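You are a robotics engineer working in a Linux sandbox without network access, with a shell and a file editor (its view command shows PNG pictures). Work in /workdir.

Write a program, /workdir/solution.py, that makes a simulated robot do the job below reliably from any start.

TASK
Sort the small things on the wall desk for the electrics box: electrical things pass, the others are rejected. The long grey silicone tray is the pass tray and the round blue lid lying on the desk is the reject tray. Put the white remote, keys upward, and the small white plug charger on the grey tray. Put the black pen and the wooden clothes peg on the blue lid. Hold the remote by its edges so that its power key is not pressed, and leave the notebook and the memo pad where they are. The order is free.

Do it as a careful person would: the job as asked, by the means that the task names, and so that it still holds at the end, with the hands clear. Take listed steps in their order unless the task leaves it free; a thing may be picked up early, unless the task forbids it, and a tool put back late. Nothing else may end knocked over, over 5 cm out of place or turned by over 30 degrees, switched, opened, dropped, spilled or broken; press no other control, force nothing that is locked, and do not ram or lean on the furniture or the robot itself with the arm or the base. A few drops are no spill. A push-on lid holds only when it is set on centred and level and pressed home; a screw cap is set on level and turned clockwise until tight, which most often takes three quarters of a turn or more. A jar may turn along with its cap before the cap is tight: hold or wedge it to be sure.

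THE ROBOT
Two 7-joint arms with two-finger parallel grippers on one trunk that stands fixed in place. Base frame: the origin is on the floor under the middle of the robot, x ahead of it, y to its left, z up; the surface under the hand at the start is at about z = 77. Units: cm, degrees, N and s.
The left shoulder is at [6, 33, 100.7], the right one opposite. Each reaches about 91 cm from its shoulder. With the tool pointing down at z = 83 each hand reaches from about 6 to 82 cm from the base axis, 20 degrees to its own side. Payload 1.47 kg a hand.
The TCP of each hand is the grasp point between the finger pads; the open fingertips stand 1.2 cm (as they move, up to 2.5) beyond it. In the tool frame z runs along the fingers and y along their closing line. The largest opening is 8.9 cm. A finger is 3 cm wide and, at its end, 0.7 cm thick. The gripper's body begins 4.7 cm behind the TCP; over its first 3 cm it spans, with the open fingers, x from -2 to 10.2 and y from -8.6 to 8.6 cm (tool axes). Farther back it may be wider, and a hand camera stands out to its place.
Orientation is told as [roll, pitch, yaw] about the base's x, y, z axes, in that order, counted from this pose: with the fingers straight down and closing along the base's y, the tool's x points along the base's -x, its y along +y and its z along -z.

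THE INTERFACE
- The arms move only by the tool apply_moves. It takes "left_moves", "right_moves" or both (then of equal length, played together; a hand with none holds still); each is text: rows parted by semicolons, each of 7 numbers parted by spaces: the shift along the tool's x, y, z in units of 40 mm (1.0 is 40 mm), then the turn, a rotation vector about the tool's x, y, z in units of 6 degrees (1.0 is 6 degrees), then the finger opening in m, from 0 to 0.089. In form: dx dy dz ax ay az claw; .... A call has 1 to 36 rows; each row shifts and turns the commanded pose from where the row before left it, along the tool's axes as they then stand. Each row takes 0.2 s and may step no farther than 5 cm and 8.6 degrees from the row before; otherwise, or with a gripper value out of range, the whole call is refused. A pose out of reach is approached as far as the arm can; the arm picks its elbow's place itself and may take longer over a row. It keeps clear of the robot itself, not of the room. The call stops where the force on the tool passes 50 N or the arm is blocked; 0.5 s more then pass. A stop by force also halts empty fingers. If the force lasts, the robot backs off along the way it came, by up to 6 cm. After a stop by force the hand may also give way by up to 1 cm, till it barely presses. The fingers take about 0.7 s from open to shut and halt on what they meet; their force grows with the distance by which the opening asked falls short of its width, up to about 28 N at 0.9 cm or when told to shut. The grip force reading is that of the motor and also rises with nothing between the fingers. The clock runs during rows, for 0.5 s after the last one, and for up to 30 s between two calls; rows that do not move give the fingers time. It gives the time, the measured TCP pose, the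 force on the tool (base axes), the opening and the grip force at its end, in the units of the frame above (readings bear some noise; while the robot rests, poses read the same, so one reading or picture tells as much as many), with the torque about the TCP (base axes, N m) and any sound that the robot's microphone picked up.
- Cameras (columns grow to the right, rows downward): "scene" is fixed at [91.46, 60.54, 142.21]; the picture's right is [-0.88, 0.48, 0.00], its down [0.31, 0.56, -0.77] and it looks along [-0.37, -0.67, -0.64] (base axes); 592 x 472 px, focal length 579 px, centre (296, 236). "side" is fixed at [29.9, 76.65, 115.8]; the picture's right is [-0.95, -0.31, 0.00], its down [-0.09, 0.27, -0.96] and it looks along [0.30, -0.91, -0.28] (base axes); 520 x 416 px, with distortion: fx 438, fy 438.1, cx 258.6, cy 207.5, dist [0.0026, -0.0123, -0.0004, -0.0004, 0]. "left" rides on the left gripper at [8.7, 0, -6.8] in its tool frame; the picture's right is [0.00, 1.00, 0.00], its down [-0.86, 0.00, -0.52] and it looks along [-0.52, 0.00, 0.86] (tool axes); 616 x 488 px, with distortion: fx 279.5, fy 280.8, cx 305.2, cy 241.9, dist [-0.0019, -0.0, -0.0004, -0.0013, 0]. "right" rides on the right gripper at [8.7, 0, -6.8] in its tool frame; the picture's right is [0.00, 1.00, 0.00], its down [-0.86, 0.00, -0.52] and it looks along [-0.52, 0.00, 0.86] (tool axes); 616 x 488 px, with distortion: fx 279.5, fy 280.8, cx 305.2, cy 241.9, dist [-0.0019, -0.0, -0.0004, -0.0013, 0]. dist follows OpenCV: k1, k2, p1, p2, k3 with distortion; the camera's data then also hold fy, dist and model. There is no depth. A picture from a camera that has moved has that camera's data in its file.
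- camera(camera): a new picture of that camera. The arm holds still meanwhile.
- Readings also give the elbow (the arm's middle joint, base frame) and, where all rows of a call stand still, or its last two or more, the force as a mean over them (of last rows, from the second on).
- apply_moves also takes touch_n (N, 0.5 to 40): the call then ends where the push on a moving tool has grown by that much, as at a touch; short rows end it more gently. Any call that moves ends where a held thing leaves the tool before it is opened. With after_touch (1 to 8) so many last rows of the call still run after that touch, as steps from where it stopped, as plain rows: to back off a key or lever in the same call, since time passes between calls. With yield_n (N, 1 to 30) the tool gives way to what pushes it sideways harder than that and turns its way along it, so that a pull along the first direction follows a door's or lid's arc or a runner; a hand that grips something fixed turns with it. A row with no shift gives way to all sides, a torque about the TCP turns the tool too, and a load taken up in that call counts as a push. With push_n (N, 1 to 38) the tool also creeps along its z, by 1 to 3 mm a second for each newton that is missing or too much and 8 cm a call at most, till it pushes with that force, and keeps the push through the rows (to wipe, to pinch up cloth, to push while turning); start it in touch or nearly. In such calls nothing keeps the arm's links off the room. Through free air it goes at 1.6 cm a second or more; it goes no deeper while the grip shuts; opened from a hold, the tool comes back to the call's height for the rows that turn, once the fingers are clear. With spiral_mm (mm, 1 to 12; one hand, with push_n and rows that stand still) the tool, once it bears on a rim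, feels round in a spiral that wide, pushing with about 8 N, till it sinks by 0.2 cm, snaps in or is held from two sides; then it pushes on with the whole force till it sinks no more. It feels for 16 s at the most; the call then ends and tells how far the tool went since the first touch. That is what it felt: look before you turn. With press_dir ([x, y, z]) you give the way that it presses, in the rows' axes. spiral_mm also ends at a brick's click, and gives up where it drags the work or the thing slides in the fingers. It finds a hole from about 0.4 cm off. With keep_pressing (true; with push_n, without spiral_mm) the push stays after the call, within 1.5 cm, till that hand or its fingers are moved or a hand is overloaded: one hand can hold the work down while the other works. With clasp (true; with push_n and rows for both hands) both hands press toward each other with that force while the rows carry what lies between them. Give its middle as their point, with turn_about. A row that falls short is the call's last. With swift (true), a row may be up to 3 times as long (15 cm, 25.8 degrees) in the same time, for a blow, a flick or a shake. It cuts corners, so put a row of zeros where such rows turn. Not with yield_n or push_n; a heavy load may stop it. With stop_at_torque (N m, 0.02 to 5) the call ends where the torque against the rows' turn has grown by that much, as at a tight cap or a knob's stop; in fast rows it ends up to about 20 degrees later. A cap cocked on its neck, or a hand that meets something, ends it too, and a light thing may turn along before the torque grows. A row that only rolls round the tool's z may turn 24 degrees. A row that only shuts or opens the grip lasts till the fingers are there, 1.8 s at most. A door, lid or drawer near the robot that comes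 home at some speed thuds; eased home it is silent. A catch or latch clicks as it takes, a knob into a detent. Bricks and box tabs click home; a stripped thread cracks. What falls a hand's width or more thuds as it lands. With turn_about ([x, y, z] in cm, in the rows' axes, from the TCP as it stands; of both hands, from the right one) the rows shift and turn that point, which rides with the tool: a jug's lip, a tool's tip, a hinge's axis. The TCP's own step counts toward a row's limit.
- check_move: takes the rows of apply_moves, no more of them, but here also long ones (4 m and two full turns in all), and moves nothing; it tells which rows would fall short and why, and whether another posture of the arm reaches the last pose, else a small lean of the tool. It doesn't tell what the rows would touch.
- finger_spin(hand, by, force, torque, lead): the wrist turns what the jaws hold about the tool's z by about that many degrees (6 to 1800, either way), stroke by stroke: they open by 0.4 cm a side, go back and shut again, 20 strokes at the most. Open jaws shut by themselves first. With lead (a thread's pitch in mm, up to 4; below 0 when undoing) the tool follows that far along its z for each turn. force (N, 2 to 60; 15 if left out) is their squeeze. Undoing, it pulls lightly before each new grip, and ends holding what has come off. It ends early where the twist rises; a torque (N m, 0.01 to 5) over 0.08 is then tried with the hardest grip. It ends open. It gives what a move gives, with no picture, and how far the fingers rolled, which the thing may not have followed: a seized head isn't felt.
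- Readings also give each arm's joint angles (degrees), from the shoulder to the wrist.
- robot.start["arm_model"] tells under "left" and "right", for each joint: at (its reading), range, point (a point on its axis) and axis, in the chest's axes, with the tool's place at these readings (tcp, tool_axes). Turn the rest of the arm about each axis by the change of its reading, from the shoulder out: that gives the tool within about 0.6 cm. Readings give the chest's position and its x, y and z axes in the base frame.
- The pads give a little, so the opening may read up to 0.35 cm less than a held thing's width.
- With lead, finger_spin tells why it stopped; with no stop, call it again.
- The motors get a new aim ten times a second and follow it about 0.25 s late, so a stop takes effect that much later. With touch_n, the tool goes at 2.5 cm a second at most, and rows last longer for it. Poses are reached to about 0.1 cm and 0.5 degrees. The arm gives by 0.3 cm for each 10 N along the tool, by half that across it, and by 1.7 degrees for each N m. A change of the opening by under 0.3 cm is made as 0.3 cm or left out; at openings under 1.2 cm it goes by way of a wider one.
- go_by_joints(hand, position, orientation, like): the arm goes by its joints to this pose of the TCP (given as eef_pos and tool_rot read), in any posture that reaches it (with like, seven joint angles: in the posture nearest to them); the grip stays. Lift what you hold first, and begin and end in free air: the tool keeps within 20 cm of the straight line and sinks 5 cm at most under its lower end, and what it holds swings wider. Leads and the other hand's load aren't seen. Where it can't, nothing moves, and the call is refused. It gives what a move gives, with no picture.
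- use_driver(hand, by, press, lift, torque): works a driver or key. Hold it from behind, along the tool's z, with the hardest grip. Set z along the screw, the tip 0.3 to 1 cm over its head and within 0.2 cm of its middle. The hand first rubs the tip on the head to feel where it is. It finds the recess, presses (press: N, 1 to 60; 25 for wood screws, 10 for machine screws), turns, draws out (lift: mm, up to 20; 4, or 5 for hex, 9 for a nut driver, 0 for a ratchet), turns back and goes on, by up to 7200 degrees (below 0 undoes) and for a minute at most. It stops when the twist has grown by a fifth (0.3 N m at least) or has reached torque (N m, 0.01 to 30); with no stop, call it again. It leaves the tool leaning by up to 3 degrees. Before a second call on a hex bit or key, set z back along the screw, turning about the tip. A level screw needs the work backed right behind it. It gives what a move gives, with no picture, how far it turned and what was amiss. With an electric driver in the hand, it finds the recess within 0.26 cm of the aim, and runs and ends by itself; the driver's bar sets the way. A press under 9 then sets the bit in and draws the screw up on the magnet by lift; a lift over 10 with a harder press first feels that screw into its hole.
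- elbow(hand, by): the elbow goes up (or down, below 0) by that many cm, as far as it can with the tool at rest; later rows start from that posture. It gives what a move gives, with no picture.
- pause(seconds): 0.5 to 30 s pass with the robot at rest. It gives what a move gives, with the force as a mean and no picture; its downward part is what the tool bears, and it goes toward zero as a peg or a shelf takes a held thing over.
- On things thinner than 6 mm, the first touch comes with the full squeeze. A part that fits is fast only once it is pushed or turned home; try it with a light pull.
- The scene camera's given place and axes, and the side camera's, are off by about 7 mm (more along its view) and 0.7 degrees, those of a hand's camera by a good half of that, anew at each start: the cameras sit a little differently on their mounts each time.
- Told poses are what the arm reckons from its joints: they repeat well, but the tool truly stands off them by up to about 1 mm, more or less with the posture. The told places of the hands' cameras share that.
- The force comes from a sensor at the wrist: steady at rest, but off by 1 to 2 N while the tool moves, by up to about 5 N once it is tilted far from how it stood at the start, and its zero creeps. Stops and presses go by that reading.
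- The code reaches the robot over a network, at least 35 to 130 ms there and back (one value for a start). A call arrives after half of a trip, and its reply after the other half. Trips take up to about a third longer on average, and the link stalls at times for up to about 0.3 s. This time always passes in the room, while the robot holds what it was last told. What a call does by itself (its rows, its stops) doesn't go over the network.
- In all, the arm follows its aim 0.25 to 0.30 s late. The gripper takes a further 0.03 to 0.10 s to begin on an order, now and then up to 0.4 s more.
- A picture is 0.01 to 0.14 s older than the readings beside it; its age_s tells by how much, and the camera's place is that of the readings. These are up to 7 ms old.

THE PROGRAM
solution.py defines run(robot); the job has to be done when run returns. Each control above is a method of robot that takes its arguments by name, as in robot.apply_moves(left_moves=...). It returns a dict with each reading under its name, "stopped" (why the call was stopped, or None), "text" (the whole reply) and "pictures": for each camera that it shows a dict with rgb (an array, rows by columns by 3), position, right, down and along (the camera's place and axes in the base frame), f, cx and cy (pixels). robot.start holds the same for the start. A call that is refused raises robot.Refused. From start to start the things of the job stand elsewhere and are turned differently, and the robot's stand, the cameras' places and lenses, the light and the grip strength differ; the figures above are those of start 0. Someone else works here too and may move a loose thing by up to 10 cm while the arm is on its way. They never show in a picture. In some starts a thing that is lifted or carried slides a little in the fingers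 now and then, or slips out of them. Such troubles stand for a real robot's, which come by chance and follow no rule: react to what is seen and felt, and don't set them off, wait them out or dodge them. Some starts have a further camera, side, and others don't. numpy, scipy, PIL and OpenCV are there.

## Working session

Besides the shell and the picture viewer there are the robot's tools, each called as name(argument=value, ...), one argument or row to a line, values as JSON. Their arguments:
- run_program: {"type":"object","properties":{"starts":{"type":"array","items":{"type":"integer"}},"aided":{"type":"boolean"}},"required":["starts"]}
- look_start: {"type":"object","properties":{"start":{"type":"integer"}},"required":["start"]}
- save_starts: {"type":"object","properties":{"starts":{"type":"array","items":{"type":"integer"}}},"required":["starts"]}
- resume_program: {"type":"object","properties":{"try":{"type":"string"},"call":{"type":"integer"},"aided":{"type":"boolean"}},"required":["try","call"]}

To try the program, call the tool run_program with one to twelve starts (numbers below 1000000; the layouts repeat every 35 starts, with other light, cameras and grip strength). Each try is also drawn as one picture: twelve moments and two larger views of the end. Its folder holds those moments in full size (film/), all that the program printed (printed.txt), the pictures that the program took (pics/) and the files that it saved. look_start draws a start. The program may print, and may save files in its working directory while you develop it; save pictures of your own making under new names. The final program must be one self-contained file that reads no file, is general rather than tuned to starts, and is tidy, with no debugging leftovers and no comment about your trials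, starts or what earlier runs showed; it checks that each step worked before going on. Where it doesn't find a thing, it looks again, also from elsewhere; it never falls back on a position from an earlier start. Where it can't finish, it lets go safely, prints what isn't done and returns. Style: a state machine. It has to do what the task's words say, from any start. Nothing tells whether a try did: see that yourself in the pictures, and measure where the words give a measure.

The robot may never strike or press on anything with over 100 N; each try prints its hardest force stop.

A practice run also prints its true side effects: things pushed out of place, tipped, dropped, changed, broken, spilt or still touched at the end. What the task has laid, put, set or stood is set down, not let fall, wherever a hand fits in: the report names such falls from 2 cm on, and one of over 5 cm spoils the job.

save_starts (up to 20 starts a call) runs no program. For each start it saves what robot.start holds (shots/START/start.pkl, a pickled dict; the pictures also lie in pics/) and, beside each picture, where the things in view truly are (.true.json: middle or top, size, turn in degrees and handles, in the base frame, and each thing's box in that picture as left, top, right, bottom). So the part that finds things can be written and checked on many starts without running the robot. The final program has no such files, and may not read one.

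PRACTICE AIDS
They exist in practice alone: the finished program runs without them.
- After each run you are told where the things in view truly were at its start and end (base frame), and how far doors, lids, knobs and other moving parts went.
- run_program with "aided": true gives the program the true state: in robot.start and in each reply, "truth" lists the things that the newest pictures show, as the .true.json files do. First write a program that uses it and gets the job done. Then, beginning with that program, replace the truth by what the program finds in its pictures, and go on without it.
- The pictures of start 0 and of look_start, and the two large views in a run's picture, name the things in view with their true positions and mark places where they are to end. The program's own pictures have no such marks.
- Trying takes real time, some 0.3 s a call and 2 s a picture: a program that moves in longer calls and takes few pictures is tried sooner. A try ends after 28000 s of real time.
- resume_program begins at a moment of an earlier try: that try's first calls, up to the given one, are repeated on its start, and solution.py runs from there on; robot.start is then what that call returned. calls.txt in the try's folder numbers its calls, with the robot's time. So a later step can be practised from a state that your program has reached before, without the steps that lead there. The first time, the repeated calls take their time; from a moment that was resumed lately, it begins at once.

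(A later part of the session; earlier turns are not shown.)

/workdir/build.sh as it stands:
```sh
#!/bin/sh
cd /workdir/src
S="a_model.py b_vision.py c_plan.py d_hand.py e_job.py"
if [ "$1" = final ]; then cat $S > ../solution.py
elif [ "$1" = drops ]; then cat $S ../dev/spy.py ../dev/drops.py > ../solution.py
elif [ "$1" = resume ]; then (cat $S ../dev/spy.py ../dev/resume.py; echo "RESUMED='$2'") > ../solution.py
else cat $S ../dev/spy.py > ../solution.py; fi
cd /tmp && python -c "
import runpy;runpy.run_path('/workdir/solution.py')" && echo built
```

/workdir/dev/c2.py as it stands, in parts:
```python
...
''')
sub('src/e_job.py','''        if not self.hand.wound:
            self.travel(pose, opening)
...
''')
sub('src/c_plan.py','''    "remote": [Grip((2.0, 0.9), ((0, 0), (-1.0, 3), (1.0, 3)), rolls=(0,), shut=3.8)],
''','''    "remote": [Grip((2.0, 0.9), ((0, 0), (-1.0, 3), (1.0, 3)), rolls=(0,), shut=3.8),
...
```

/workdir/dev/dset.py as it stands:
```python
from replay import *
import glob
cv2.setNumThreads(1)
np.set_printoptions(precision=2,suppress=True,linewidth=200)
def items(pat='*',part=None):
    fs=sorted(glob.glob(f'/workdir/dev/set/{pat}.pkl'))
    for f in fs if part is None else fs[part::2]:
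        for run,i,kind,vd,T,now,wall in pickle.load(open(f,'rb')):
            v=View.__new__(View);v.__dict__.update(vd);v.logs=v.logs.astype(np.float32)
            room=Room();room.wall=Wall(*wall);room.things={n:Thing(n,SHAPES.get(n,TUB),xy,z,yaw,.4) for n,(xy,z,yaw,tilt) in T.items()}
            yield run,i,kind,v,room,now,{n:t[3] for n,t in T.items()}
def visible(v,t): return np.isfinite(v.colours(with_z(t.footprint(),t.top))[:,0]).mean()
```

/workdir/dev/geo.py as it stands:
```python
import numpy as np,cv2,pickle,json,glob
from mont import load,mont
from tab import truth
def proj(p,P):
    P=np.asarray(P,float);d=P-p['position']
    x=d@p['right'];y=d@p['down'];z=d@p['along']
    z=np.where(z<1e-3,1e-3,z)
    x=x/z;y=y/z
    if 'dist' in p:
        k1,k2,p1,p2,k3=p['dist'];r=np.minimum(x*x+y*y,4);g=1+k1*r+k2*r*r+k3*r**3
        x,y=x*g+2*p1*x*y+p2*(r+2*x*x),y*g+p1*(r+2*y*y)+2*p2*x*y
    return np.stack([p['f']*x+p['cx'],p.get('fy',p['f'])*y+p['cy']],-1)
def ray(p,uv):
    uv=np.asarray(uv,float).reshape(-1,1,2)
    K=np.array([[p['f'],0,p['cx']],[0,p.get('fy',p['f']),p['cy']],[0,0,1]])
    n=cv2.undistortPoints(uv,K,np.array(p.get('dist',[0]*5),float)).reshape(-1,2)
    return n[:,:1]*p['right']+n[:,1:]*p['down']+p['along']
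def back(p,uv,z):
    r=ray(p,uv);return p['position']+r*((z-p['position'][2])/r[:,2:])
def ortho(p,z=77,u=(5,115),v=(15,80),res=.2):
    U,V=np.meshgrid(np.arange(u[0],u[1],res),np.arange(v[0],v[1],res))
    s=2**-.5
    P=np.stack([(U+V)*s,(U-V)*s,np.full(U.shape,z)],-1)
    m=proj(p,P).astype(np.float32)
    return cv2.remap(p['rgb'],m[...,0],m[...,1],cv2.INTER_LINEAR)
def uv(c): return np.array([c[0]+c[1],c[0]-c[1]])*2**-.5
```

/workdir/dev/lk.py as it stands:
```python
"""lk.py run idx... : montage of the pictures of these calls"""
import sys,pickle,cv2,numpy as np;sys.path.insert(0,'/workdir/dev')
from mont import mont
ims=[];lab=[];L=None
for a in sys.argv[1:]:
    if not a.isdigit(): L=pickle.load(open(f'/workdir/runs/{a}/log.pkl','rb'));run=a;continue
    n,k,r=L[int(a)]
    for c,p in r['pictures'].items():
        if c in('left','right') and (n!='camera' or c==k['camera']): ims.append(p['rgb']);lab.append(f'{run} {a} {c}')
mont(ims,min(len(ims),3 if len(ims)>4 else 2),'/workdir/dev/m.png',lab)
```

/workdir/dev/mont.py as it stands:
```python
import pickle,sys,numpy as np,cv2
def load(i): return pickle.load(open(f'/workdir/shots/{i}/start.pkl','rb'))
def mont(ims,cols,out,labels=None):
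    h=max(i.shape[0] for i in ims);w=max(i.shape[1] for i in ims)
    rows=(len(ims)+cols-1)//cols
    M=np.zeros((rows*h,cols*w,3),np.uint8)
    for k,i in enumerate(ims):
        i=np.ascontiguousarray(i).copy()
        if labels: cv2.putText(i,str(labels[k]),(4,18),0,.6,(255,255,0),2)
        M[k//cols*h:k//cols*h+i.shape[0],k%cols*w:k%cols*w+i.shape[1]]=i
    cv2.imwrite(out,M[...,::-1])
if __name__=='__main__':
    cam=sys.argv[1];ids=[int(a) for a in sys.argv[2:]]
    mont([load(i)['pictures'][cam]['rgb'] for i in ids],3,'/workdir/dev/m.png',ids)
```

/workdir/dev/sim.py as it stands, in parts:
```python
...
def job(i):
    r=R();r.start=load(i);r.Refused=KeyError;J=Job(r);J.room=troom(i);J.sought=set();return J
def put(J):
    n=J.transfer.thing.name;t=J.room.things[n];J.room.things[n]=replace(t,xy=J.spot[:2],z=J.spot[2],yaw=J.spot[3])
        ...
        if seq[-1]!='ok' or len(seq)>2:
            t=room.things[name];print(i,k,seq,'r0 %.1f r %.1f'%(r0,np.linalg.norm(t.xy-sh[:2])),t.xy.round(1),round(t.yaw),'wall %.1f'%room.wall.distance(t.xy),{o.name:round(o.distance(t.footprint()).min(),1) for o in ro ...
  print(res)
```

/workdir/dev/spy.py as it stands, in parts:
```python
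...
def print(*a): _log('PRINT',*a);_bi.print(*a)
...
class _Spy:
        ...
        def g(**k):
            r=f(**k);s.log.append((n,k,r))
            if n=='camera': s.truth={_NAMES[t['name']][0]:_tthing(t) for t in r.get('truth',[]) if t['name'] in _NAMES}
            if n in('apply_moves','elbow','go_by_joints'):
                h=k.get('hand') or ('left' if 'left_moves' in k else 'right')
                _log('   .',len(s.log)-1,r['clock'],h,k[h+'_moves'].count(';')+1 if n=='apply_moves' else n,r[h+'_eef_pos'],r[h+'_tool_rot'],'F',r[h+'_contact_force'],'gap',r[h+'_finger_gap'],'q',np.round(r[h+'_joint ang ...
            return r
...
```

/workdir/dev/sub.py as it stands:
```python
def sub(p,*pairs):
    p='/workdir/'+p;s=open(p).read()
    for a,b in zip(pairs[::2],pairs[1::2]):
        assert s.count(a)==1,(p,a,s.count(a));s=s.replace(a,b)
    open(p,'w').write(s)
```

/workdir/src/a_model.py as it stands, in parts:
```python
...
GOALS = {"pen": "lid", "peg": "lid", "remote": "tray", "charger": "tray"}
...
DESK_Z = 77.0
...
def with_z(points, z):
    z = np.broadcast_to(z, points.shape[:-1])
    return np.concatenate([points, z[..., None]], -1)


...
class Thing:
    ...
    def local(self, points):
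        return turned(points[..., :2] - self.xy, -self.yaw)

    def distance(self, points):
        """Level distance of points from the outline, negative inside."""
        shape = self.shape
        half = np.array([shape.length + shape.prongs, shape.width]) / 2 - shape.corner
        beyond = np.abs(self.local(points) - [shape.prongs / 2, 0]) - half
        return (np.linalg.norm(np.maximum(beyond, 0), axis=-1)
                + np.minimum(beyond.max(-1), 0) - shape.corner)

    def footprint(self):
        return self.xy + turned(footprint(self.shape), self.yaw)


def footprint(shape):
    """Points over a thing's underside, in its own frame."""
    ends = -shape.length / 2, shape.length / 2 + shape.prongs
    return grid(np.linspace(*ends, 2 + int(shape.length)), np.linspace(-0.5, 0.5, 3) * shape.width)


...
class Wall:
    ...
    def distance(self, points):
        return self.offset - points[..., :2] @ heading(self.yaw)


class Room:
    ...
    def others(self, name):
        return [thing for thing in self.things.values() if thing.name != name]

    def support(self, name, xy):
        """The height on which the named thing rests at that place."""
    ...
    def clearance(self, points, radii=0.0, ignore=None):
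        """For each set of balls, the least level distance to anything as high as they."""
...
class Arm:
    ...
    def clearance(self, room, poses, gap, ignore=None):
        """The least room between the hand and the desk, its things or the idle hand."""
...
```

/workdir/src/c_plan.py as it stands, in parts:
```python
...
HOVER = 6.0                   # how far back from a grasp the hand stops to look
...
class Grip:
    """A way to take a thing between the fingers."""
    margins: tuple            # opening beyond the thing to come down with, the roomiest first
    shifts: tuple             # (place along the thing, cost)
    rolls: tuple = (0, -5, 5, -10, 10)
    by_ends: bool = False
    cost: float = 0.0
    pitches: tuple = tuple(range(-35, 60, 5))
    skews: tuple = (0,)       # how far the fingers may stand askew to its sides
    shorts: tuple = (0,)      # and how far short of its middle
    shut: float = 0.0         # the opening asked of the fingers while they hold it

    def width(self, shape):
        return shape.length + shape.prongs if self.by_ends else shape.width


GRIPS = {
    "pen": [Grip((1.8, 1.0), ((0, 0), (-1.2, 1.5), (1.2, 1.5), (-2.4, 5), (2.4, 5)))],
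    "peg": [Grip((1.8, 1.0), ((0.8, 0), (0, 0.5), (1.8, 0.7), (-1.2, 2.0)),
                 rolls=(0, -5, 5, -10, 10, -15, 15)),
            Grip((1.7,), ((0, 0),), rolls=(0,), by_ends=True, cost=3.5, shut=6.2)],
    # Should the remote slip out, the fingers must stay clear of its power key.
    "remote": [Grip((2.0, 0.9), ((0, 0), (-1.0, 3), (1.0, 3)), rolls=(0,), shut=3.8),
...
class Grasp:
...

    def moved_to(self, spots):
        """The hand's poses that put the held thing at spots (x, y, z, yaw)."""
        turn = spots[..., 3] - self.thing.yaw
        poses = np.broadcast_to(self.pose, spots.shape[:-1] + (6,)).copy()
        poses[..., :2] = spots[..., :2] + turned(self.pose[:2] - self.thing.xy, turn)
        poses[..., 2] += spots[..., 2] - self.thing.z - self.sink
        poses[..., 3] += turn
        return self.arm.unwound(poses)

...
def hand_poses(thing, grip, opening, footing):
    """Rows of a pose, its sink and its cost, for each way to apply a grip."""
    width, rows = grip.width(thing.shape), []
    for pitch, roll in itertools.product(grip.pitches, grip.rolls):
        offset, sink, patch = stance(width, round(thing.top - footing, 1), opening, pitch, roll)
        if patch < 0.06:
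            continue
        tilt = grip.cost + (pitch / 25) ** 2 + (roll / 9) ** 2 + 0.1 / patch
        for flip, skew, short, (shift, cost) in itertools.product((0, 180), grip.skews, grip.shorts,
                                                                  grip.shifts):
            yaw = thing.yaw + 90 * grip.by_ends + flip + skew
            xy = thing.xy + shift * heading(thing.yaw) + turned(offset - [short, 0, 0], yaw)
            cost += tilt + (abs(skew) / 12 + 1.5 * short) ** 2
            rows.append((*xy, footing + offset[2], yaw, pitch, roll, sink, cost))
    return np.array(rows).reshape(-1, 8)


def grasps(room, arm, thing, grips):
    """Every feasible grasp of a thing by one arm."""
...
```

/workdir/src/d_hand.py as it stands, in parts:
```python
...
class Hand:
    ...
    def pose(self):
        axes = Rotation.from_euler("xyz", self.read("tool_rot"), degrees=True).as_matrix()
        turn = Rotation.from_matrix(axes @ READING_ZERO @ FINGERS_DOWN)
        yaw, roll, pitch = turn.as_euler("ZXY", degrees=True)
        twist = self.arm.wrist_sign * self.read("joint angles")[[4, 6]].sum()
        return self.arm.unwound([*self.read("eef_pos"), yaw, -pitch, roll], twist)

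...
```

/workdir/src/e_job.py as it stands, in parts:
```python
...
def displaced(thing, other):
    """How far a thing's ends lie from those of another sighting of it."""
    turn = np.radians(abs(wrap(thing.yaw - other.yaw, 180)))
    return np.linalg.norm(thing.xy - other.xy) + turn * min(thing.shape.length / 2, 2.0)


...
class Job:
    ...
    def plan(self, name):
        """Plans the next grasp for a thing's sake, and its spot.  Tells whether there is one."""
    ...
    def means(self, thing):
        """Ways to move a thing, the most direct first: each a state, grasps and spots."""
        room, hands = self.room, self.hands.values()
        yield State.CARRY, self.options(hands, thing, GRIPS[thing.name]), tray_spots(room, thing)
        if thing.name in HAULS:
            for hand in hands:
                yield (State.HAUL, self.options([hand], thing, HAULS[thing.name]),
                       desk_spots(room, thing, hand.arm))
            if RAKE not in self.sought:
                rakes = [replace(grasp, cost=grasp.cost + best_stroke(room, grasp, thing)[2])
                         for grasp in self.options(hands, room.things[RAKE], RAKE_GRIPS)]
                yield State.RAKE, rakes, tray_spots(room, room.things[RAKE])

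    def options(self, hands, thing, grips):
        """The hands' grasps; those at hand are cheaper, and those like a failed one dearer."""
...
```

```bash
cd /workdir; sh build.sh; cat > dev/sim4.py <<'E'
"""planner-only: where a dropped pen/peg may land, is there a plan? sim4.py thing"""
from sim import *
name=sys.argv[1]
OLD=list(GRIPS[name])
if name=='pen':
    NEW=[OLD[0],Grip((1.0,0.6),((-4.8,9),(-3.6,7),(0,4),(3.6,7),(4.8,9)),pitches=tuple(range(-30,60,10)))]
else:
    NEW=[OLD[0],replace(OLD[1],skews=(0,-8,8,-16,16))]
res=Counter();tt=Counter()
for i in range(0,20):
    J=job(i);rng=np.random.default_rng(i);room=J.room;t0=room.things[name];lid=room.things['lid']
    for k in range(8):
        while 1:
            s=rng.uniform(0,1);t=replace(t0,xy=t0.xy+s*(lid.xy-t0.xy)+rng.normal(0,1.8,2),yaw=t0.yaw+rng.uniform(-25,25))
            fp=t.footprint();t=replace(t,z=float(room.support(name,t.xy)))
            if room.clearance(with_z(fp,t.z+.2),0,name)>0 and (room.support(name,fp)==t.z).mean()>.6: break
        room.things[name]=t;out=[]
        for lab,G in(('old',OLD),('new',NEW)):
            GRIPS[name]=G;c=time.process_time();out.append(J.plan(name));tt[lab]+=time.process_time()-c
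        res[tuple(out)]+=1
        if not out[0]: print(i,out,'wall %.1f'%room.wall.distance(fp).min(),{o.name:round(float(o.distance(fp).min()),1) for o in room.others(name) if o.distance(fp).min()<2.5},flush=True)
print(res,tt)
E
cd dev; (timeout 560 python sim4.py pen > /tmp/pen.txt 2>&1 &) ; timeout 560 python sim4.py peg > /tmp/peg.txt 2>&1; sleep 20; cat /tmp/pen.txt /tmp/peg.txt
```

```text
built
3 [False, True] wall 33.2 {'remote': 0.1, 'notebook': -7.9}
4 [False, True] wall 19.8 {'lid': 0.9, 'memo': 0.1, 'notebook': 0.6}
16 [False, False] wall 30.4 {'remote': 0.0, 'memo': 1.7, 'notebook': -8.9}
19 [False, True] wall 12.2 {'lid': 0.5, 'notebook': 0.1, 'memo': 0.1}
Counter({(True, True): 156, (False, True): 3, (False, False): 1}) Counter({'new': 68.63361230900001, 'old': 48.45772457199993})
0 [False, False] wall 1.0 {}
17 [False, False] wall 0.6 {'lid': 0.0}
19 [False, True] wall 2.6 {'lid': 0.9}
Counter({(True, True): 157, (False, False): 2, (False, True): 1}) Counter({'new': 63.90484862800001, 'old': 60.98313032})
```

```bash
cd /workdir/dev; cat > c1.py <<'E'
from sim import *
import pickle
PEN0=GRIPS['pen'][0];PEG=GRIPS['peg']
for run,i,name,xy,yaw in(('025_start80',10,'pen',(68.3,-1.4),34),('025_start80',10,'pen',(67.9,-1.8),34),('025_start83',13,'pen',(77.3,-4.0),40),('025_start83',13,'pen',(76.5,-4.0),40),('025_start82',12,'pen',(71.2,-4.7),32),('025_start80',10,'peg',(68.3,-29.1),236)):
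    J=job(i);room=J.room;t=replace(room.things[name],xy=np.array(xy),yaw=yaw,z=77.0);room.things[name]=t;fp=t.footprint()
    print(run,name,'wall %.1f'%room.wall.distance(fp).min(),{o.name:np.round(o.distance(fp[[1,len(fp)//2,-2]]),1).tolist() for o in room.others(name) if o.distance(fp).min()<2.5})
    for G in ([[PEN0],[PEN0,Grip((1.0,0.6),((-4.8,9),(-3.6,7),(0,4),(3.6,7),(4.8,9)),pitches=tuple(range(-30,60,10)))]] if name=='pen' else [PEG,[PEG[0],replace(PEG[1],skews=(0,-8,8,-16,16))]]):
        GRIPS[name]=G;ok=J.plan(name);g=J.transfer
        print('   ',ok and (g.arm.name,g.pose.round(1).tolist(),g.opening,g.footing,round(g.cost,1),'shift %.1f'%t.local(g.pose)[0]))
E
python c1.py; python lk.py 025_start83 2>&1 | tail -3; grep -n "look" ../runs/025_start83/dbg.txt | sed -n 8,14p | cut -c1-200;  grep -n "look" ../runs/025_start80/dbg.txt | sed -n 8,14p | cut -c1-200
```

```text
025_start80 pen wall 19.7 {'lid': [2.2, 1.5, 5.3], 'memo': [1.1, 4.2, 9.8], 'notebook': [1.1, 2.2, 2.2]}
    ('right', [70.0, -0.8, 80.2, 34.0, 45.0, 10.0], 2.0, 77.0, np.float64(16.5), 'shift 1.8')
    ('right', [71.2, 0.6, 79.8, 34.0, 10.0, 0.0], 1.6, 77.0, np.float64(12.2), 'shift 3.5')
025_start80 pen wall 19.7 {'lid': [2.3, 1.2, 4.9], 'memo': [1.4, 3.7, 9.3], 'notebook': [1.2, 2.3, 2.3]}
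    ('right', [70.1, -0.6, 80.1, 34.0, 20.0, 5.0], 2.0, 77.0, np.float64(12.6), 'shift 2.5')
    ('right', [70.8, 0.2, 79.8, 34.0, 10.0, 0.0], 1.6, 77.0, np.float64(11.7), 'shift 3.5')
025_start83 pen wall 17.2 {'lid': [1.3, 2.5, 7.1], 'memo': [1.1, 5.6, 11.0], 'notebook': [1.6, 2.0, 1.4]}
    False
    False
025_start83 pen wall 17.7 {'lid': [1.9, 2.6, 6.9], 'memo': [0.8, 4.8, 10.2], 'notebook': [1.1, 1.5, 0.9]}
    False
    False
025_start82 pen wall 20.2 {'lid': [2.8, 1.6, 5.1], 'memo': [0.7, 3.7, 9.4], 'notebook': [0.6, 2.0, 2.2]}
    ('right', [71.1, -4.7, 81.7, 32.0, 5.0, 0.0], 2.8, 79.0, np.float64(5.6), 'shift -0.1')
    ('right', [71.1, -4.7, 81.7, 32.0, 5.0, 0.0], 2.8, 79.0, np.float64(5.6), 'shift -0.1')
025_start80 peg wall 0.4 {}
    False
    False
  File "/workdir/dev/mont.py", line 4, in mont
    h=max(i.shape[0] for i in ims);w=max(i.shape[1] for i in ims)
ValueError: max() iterable argument is empty
48:  look 31 right pen(0.6 0.1 -0) | sought | cpu 0.1
63:  look 42 right lid=(-0.1 0.4 0) remote=(0.3 -0.0 1) pen(-0.2 0.0 -0) | sought | cpu 0.3
69:  look 44 right lid=(-0.1 0.4 0) notebook=(0.2 0.0 0) remote=(0.3 -0.0 1) pen(-0.2 0.5 -0) | sought | cpu 0.2
76:  look 46 right peg(-0.1 0.0 -0) | sought | cpu 0.2
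80:  look 48 right peg(-0.3 0.1 -0) | sought | cpu 0.1
95:  look 59 right lid(-0.1 -0.1 0) peg MOVED(3.9)(-0.1 0.2 -1) | sought | cpu 0.4
102:  look 61 right lid=(-0.1 -0.1 0) peg(0.0 0.0 -0) | sought | cpu 0.3
50:  look 33 right pen(1.1 0.0 -0) | sought | cpu 0.1
65:  look 44 right lid(-0.1 0.2 0) peg=(0.1 -0.1 1) | sought pen | cpu 0.4
71:  look 49 right lid(-0.1 0.2 0) notebook(0.3 -0.1 -0) memo(0.1 0.1 1) remote(0.1 -0.0 1) pen MOVED(3.4)(1.0 0.1 -0) | sought | cpu 0.6
80:  look 54 right peg(-0.4 -0.1 0) | sought | cpu 0.2
84:  look 56 right peg(-0.6 -0.1 -1) | sought | cpu 0.1
99:  look 67 right peg MOVED(2.9)(-0.3 -0.5 -0 tilt180) | sought | cpu 0.3
108:  look 70 left memo(0.2 -0.1 2) remote(0.2 0.1 1) pen(1.0 0.2 13) BAD | sought | cpu 0.4
```

```bash
cd /workdir; python - <<'E'
import sys; sys.path.insert(0,'dev')
from sub import sub
sub('src/c_plan.py',"""    "pen": [Grip((1.8, 1.0), ((0, 0), (-1.2, 1.5), (1.2, 1.5), (-2.4, 5), (2.4, 5)))],
""","""    "pen": [Grip((1.8, 1.0), ((0, 0), (-1.2, 1.5), (1.2, 1.5), (-2.4, 5), (2.4, 5))),
            Grip((1.0, 0.6), ((0, 4), (-3.6, 7), (3.6, 7), (-4.8, 9), (4.8, 9)),
                 pitches=tuple(range(-30, 60, 10)))],
""","""            Grip((1.7,), ((0, 0),), rolls=(0,), by_ends=True, cost=3.5, shut=6.2)],
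""","""            Grip((1.7,), ((0, 0),), rolls=(0,), by_ends=True, cost=3.5, shut=6.2,
                 skews=(0, -8, 8, -16, 16))],
""")
sub('src/e_job.py',"""        for hand in hands:
            here = hand.pose
            failed = np.reshape([other.pose for other in self.failed if other.arm is hand.arm
                                 and other.thing.name == thing.name], (-1, 6))
            for grasp in grasps(self.room, hand.arm, thing, grips):
                away = np.any(np.abs(here - grasp.pose) > [2 * HOVER] * 3 + [13] * 3)
                failures = np.all(np.abs(failed - grasp.pose) < [1.5] * 3 + [13] * 3, 1).sum()
                yield replace(grasp, cost=grasp.cost + 1.5 * away + 3 * failures)
""","""        failed = [other for other in self.failed
                  if other.thing.name == thing.name and displaced(other.thing, thing) < 2.0]
        for hand in hands:
            here = hand.pose
            for grasp in grasps(self.room, hand.arm, thing, grips):
                away = np.any(np.abs(here - grasp.pose) > [2 * HOVER] * 3 + [13] * 3)
                doubt = sum(grasp.likeness(other) for other in failed)
                yield replace(grasp, cost=grasp.cost + 1.5 * away + 3 * doubt)
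""")
sub('src/c_plan.py','''    def moved_to(self, spots):
''','''    def likeness(self, other):
        """One for the same pose of the same arm, and one for the same raised footing."""
        near = np.all(np.abs(self.pose - other.pose) < [1.5] * 3 + [13] * 3)
        raised = self.footing == other.footing and self.footing > DESK_Z
        return int(near and self.arm is other.arm) + int(raised)

    def moved_to(self, spots):
''')
E
sed -n '/^def footings/,/^def hand_poses/p' src/c_plan.py
```

```text
def footings(room, thing):
    """Heights on which the fingertips may come down round a thing, each with the thing
    as it then lies and a cost: its own, and the tops of what it lies by or leans on."""
    yield thing.z, thing, 0.0
    for other in room.others(thing.name):
        gap = other.distance(thing.footprint()).min()
        if other.name in SUPPORTS and other.top > thing.z + 0.1 and gap < 2.0:
            leans = gap < -0.3 and other.seat > thing.z + 0.1
            yield other.top, replace(thing, z=other.seat) if leans else thing, 4.0


def hand_poses(thing, grip, opening, footing):
```

```bash
cd /workdir; python - <<'E'
import sys; sys.path.insert(0,'dev')
from sub import sub
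sub('src/c_plan.py','''        """One for the same pose of the same arm, and one for the same raised footing."""
        near = np.all(np.abs(self.pose - other.pose) < [1.5] * 3 + [13] * 3)
        raised = self.footing == other.footing and self.footing > DESK_Z
        return int(near and self.arm is other.arm) + int(raised)
''','''        """One for the same pose of the same arm, and one for the same footing."""
        near = np.all(np.abs(self.pose - other.pose) < [1.5] * 3 + [13] * 3)
        return int(near and self.arm is other.arm) + int(self.footing == other.footing)
''')
E
sh build.sh; cd dev; cat > c2.py <<'E'
from sim import *
for i in range(20):
    J=job(i);o=[]
    for n in GOALS:
        c=time.process_time();ok=J.plan(n);g=J.transfer
        o.append('%s %s %.1f/%.1f %.1fs'%(n,g.arm.name[0],g.opening,g.cost,time.process_time()-c) if ok else n+' NONE');put(J)
    print(i,*o,sep=' | ')
E
python c2.py
```

```text
built
0 | pen r 2.8/2.2 0.9s | peg r 8.9/6.5 0.7s | remote l 6.8/1.5 0.5s | charger l 6.0/3.5 0.6s
1 | pen r 2.8/3.5 0.4s | peg r 2.5/2.9 1.6s | remote l 6.8/1.5 0.3s | charger l 6.0/2.2 1.4s
2 | pen r 2.8/2.2 0.5s | peg r 2.5/2.5 0.7s | remote l 6.8/1.5 0.4s | charger l 6.0/2.9 0.4s
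3 | pen r 2.8/2.2 0.6s | peg r 3.2/4.4 0.5s | remote l 6.8/1.5 0.4s | charger l 6.0/2.5 0.4s
4 | pen r 2.8/2.2 0.5s | peg r 2.5/7.4 0.4s | remote l 6.8/1.5 0.4s | charger l 8.9/8.4 0.2s
5 | pen r 2.8/3.9 0.6s | peg r 2.5/4.4 0.9s | remote l 6.8/1.5 0.3s | charger l 6.0/3.6 0.4s
6 | pen l 2.8/2.4 0.5s | peg l 3.2/6.8 1.4s | remote l 6.8/1.5 0.3s | charger l 8.9/7.0 0.2s
7 | pen r 2.8/2.7 0.5s | peg r 2.5/2.8 0.6s | remote l 6.8/1.5 0.3s | charger l 6.0/3.0 0.4s
8 | pen r 2.8/2.6 0.5s | peg r 2.5/2.9 0.9s | remote l 6.8/1.5 0.3s | charger l 8.9/3.0 0.3s
9 | pen l 2.8/2.4 0.7s | peg r 2.5/2.6 2.4s | remote l 6.8/1.5 0.4s | charger l 6.0/1.5 0.4s
10 | pen r 2.8/2.2 0.5s | peg r 8.9/8.7 0.4s | remote l 6.8/1.5 0.3s | charger l 6.0/1.5 0.5s
11 | pen l 2.8/2.4 0.5s | peg r 2.5/2.6 1.6s | remote r 6.8/1.6 0.3s | charger l 6.0/2.5 0.3s
12 | pen r 2.8/2.4 0.5s | peg r 2.5/2.6 0.7s | remote l 6.8/1.5 0.4s | charger l 6.0/2.8 0.7s
13 | pen r 2.8/3.0 0.4s | peg r 3.2/4.8 2.2s | remote l 6.8/1.5 0.4s | charger l 6.0/7.7 0.4s
14 | pen r 2.8/3.1 0.6s | peg r 2.5/5.5 0.5s | remote l 6.8/1.5 0.4s | charger l 8.9/8.5 0.2s
15 | pen r 2.8/4.0 0.4s | peg r 2.5/4.2 1.2s | remote l 6.8/1.5 0.3s | charger l 6.0/5.2 0.9s
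16 | pen r 2.8/2.6 0.4s | peg r 2.5/4.6 1.8s | remote l 6.8/1.5 0.4s | charger l 8.9/4.1 0.3s
17 | pen r 2.8/2.4 0.6s | peg l 2.5/6.9 1.0s | remote l 6.8/1.5 0.4s | charger l 6.0/3.5 0.5s
18 | pen l 2.8/2.5 0.5s | peg r 2.5/3.8 1.3s | remote l 6.8/1.5 0.3s | charger l 6.0/2.2 0.3s
19 | pen r 2.8/3.0 0.9s | peg r 2.5/2.9 0.7s | remote l 6.8/1.5 0.4s | charger l 6.0/1.7 0.5s
```

```bash
cd /workdir; python - <<'E'
import sys; sys.path.insert(0,'dev')
from sub import sub
sub('src/c_plan.py',"""            Grip((1.7,), ((0, 0),), rolls=(0,), by_ends=True, cost=3.5, shut=6.2,
                 skews=(0, -8, 8, -16, 16))],
""","""            Grip((1.7,), ((0, 3.5),), rolls=(0,), by_ends=True, shut=6.2),
            Grip((1.7,), ((0, 14),), rolls=(0,), by_ends=True, shut=6.2, skews=(-8, 8, -16, 16))],
""","""    cost: float = 0.0
    pitches""","""    pitches""","""        tilt = grip.cost + (pitch / 25) ** 2""","""        tilt = (pitch / 25) ** 2""")
E
sh build.sh; cd dev; python c2.py | cut -d'|' -f1,3 | paste - - - -; grep -n "cost=" ../src/c_plan.py
```

```text
built
0 | peg r 8.9/6.5 0.7s 	1 | peg r 2.5/2.9 1.6s 	2 | peg r 2.5/2.5 0.8s 	3 | peg r 3.2/4.4 0.5s 
4 | peg r 2.5/7.4 0.4s 	5 | peg r 2.5/4.4 0.9s 	6 | peg l 3.2/6.8 1.5s 	7 | peg r 2.5/2.8 0.6s 
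8 | peg r 2.5/2.9 1.0s 	9 | peg r 2.5/2.6 2.8s 	10 | peg r 3.2/10.7 0.6s 	11 | peg r 2.5/2.6 1.9s 
12 | peg r 2.5/2.6 0.8s 	13 | peg r 3.2/4.8 2.2s 	14 | peg r 2.5/5.5 0.5s 	15 | peg r 2.5/4.2 1.3s 
16 | peg r 2.5/4.6 1.8s 	17 | peg l 2.5/6.9 1.1s 	18 | peg r 2.5/3.8 1.4s 	19 | peg r 2.5/2.9 0.7s 
```

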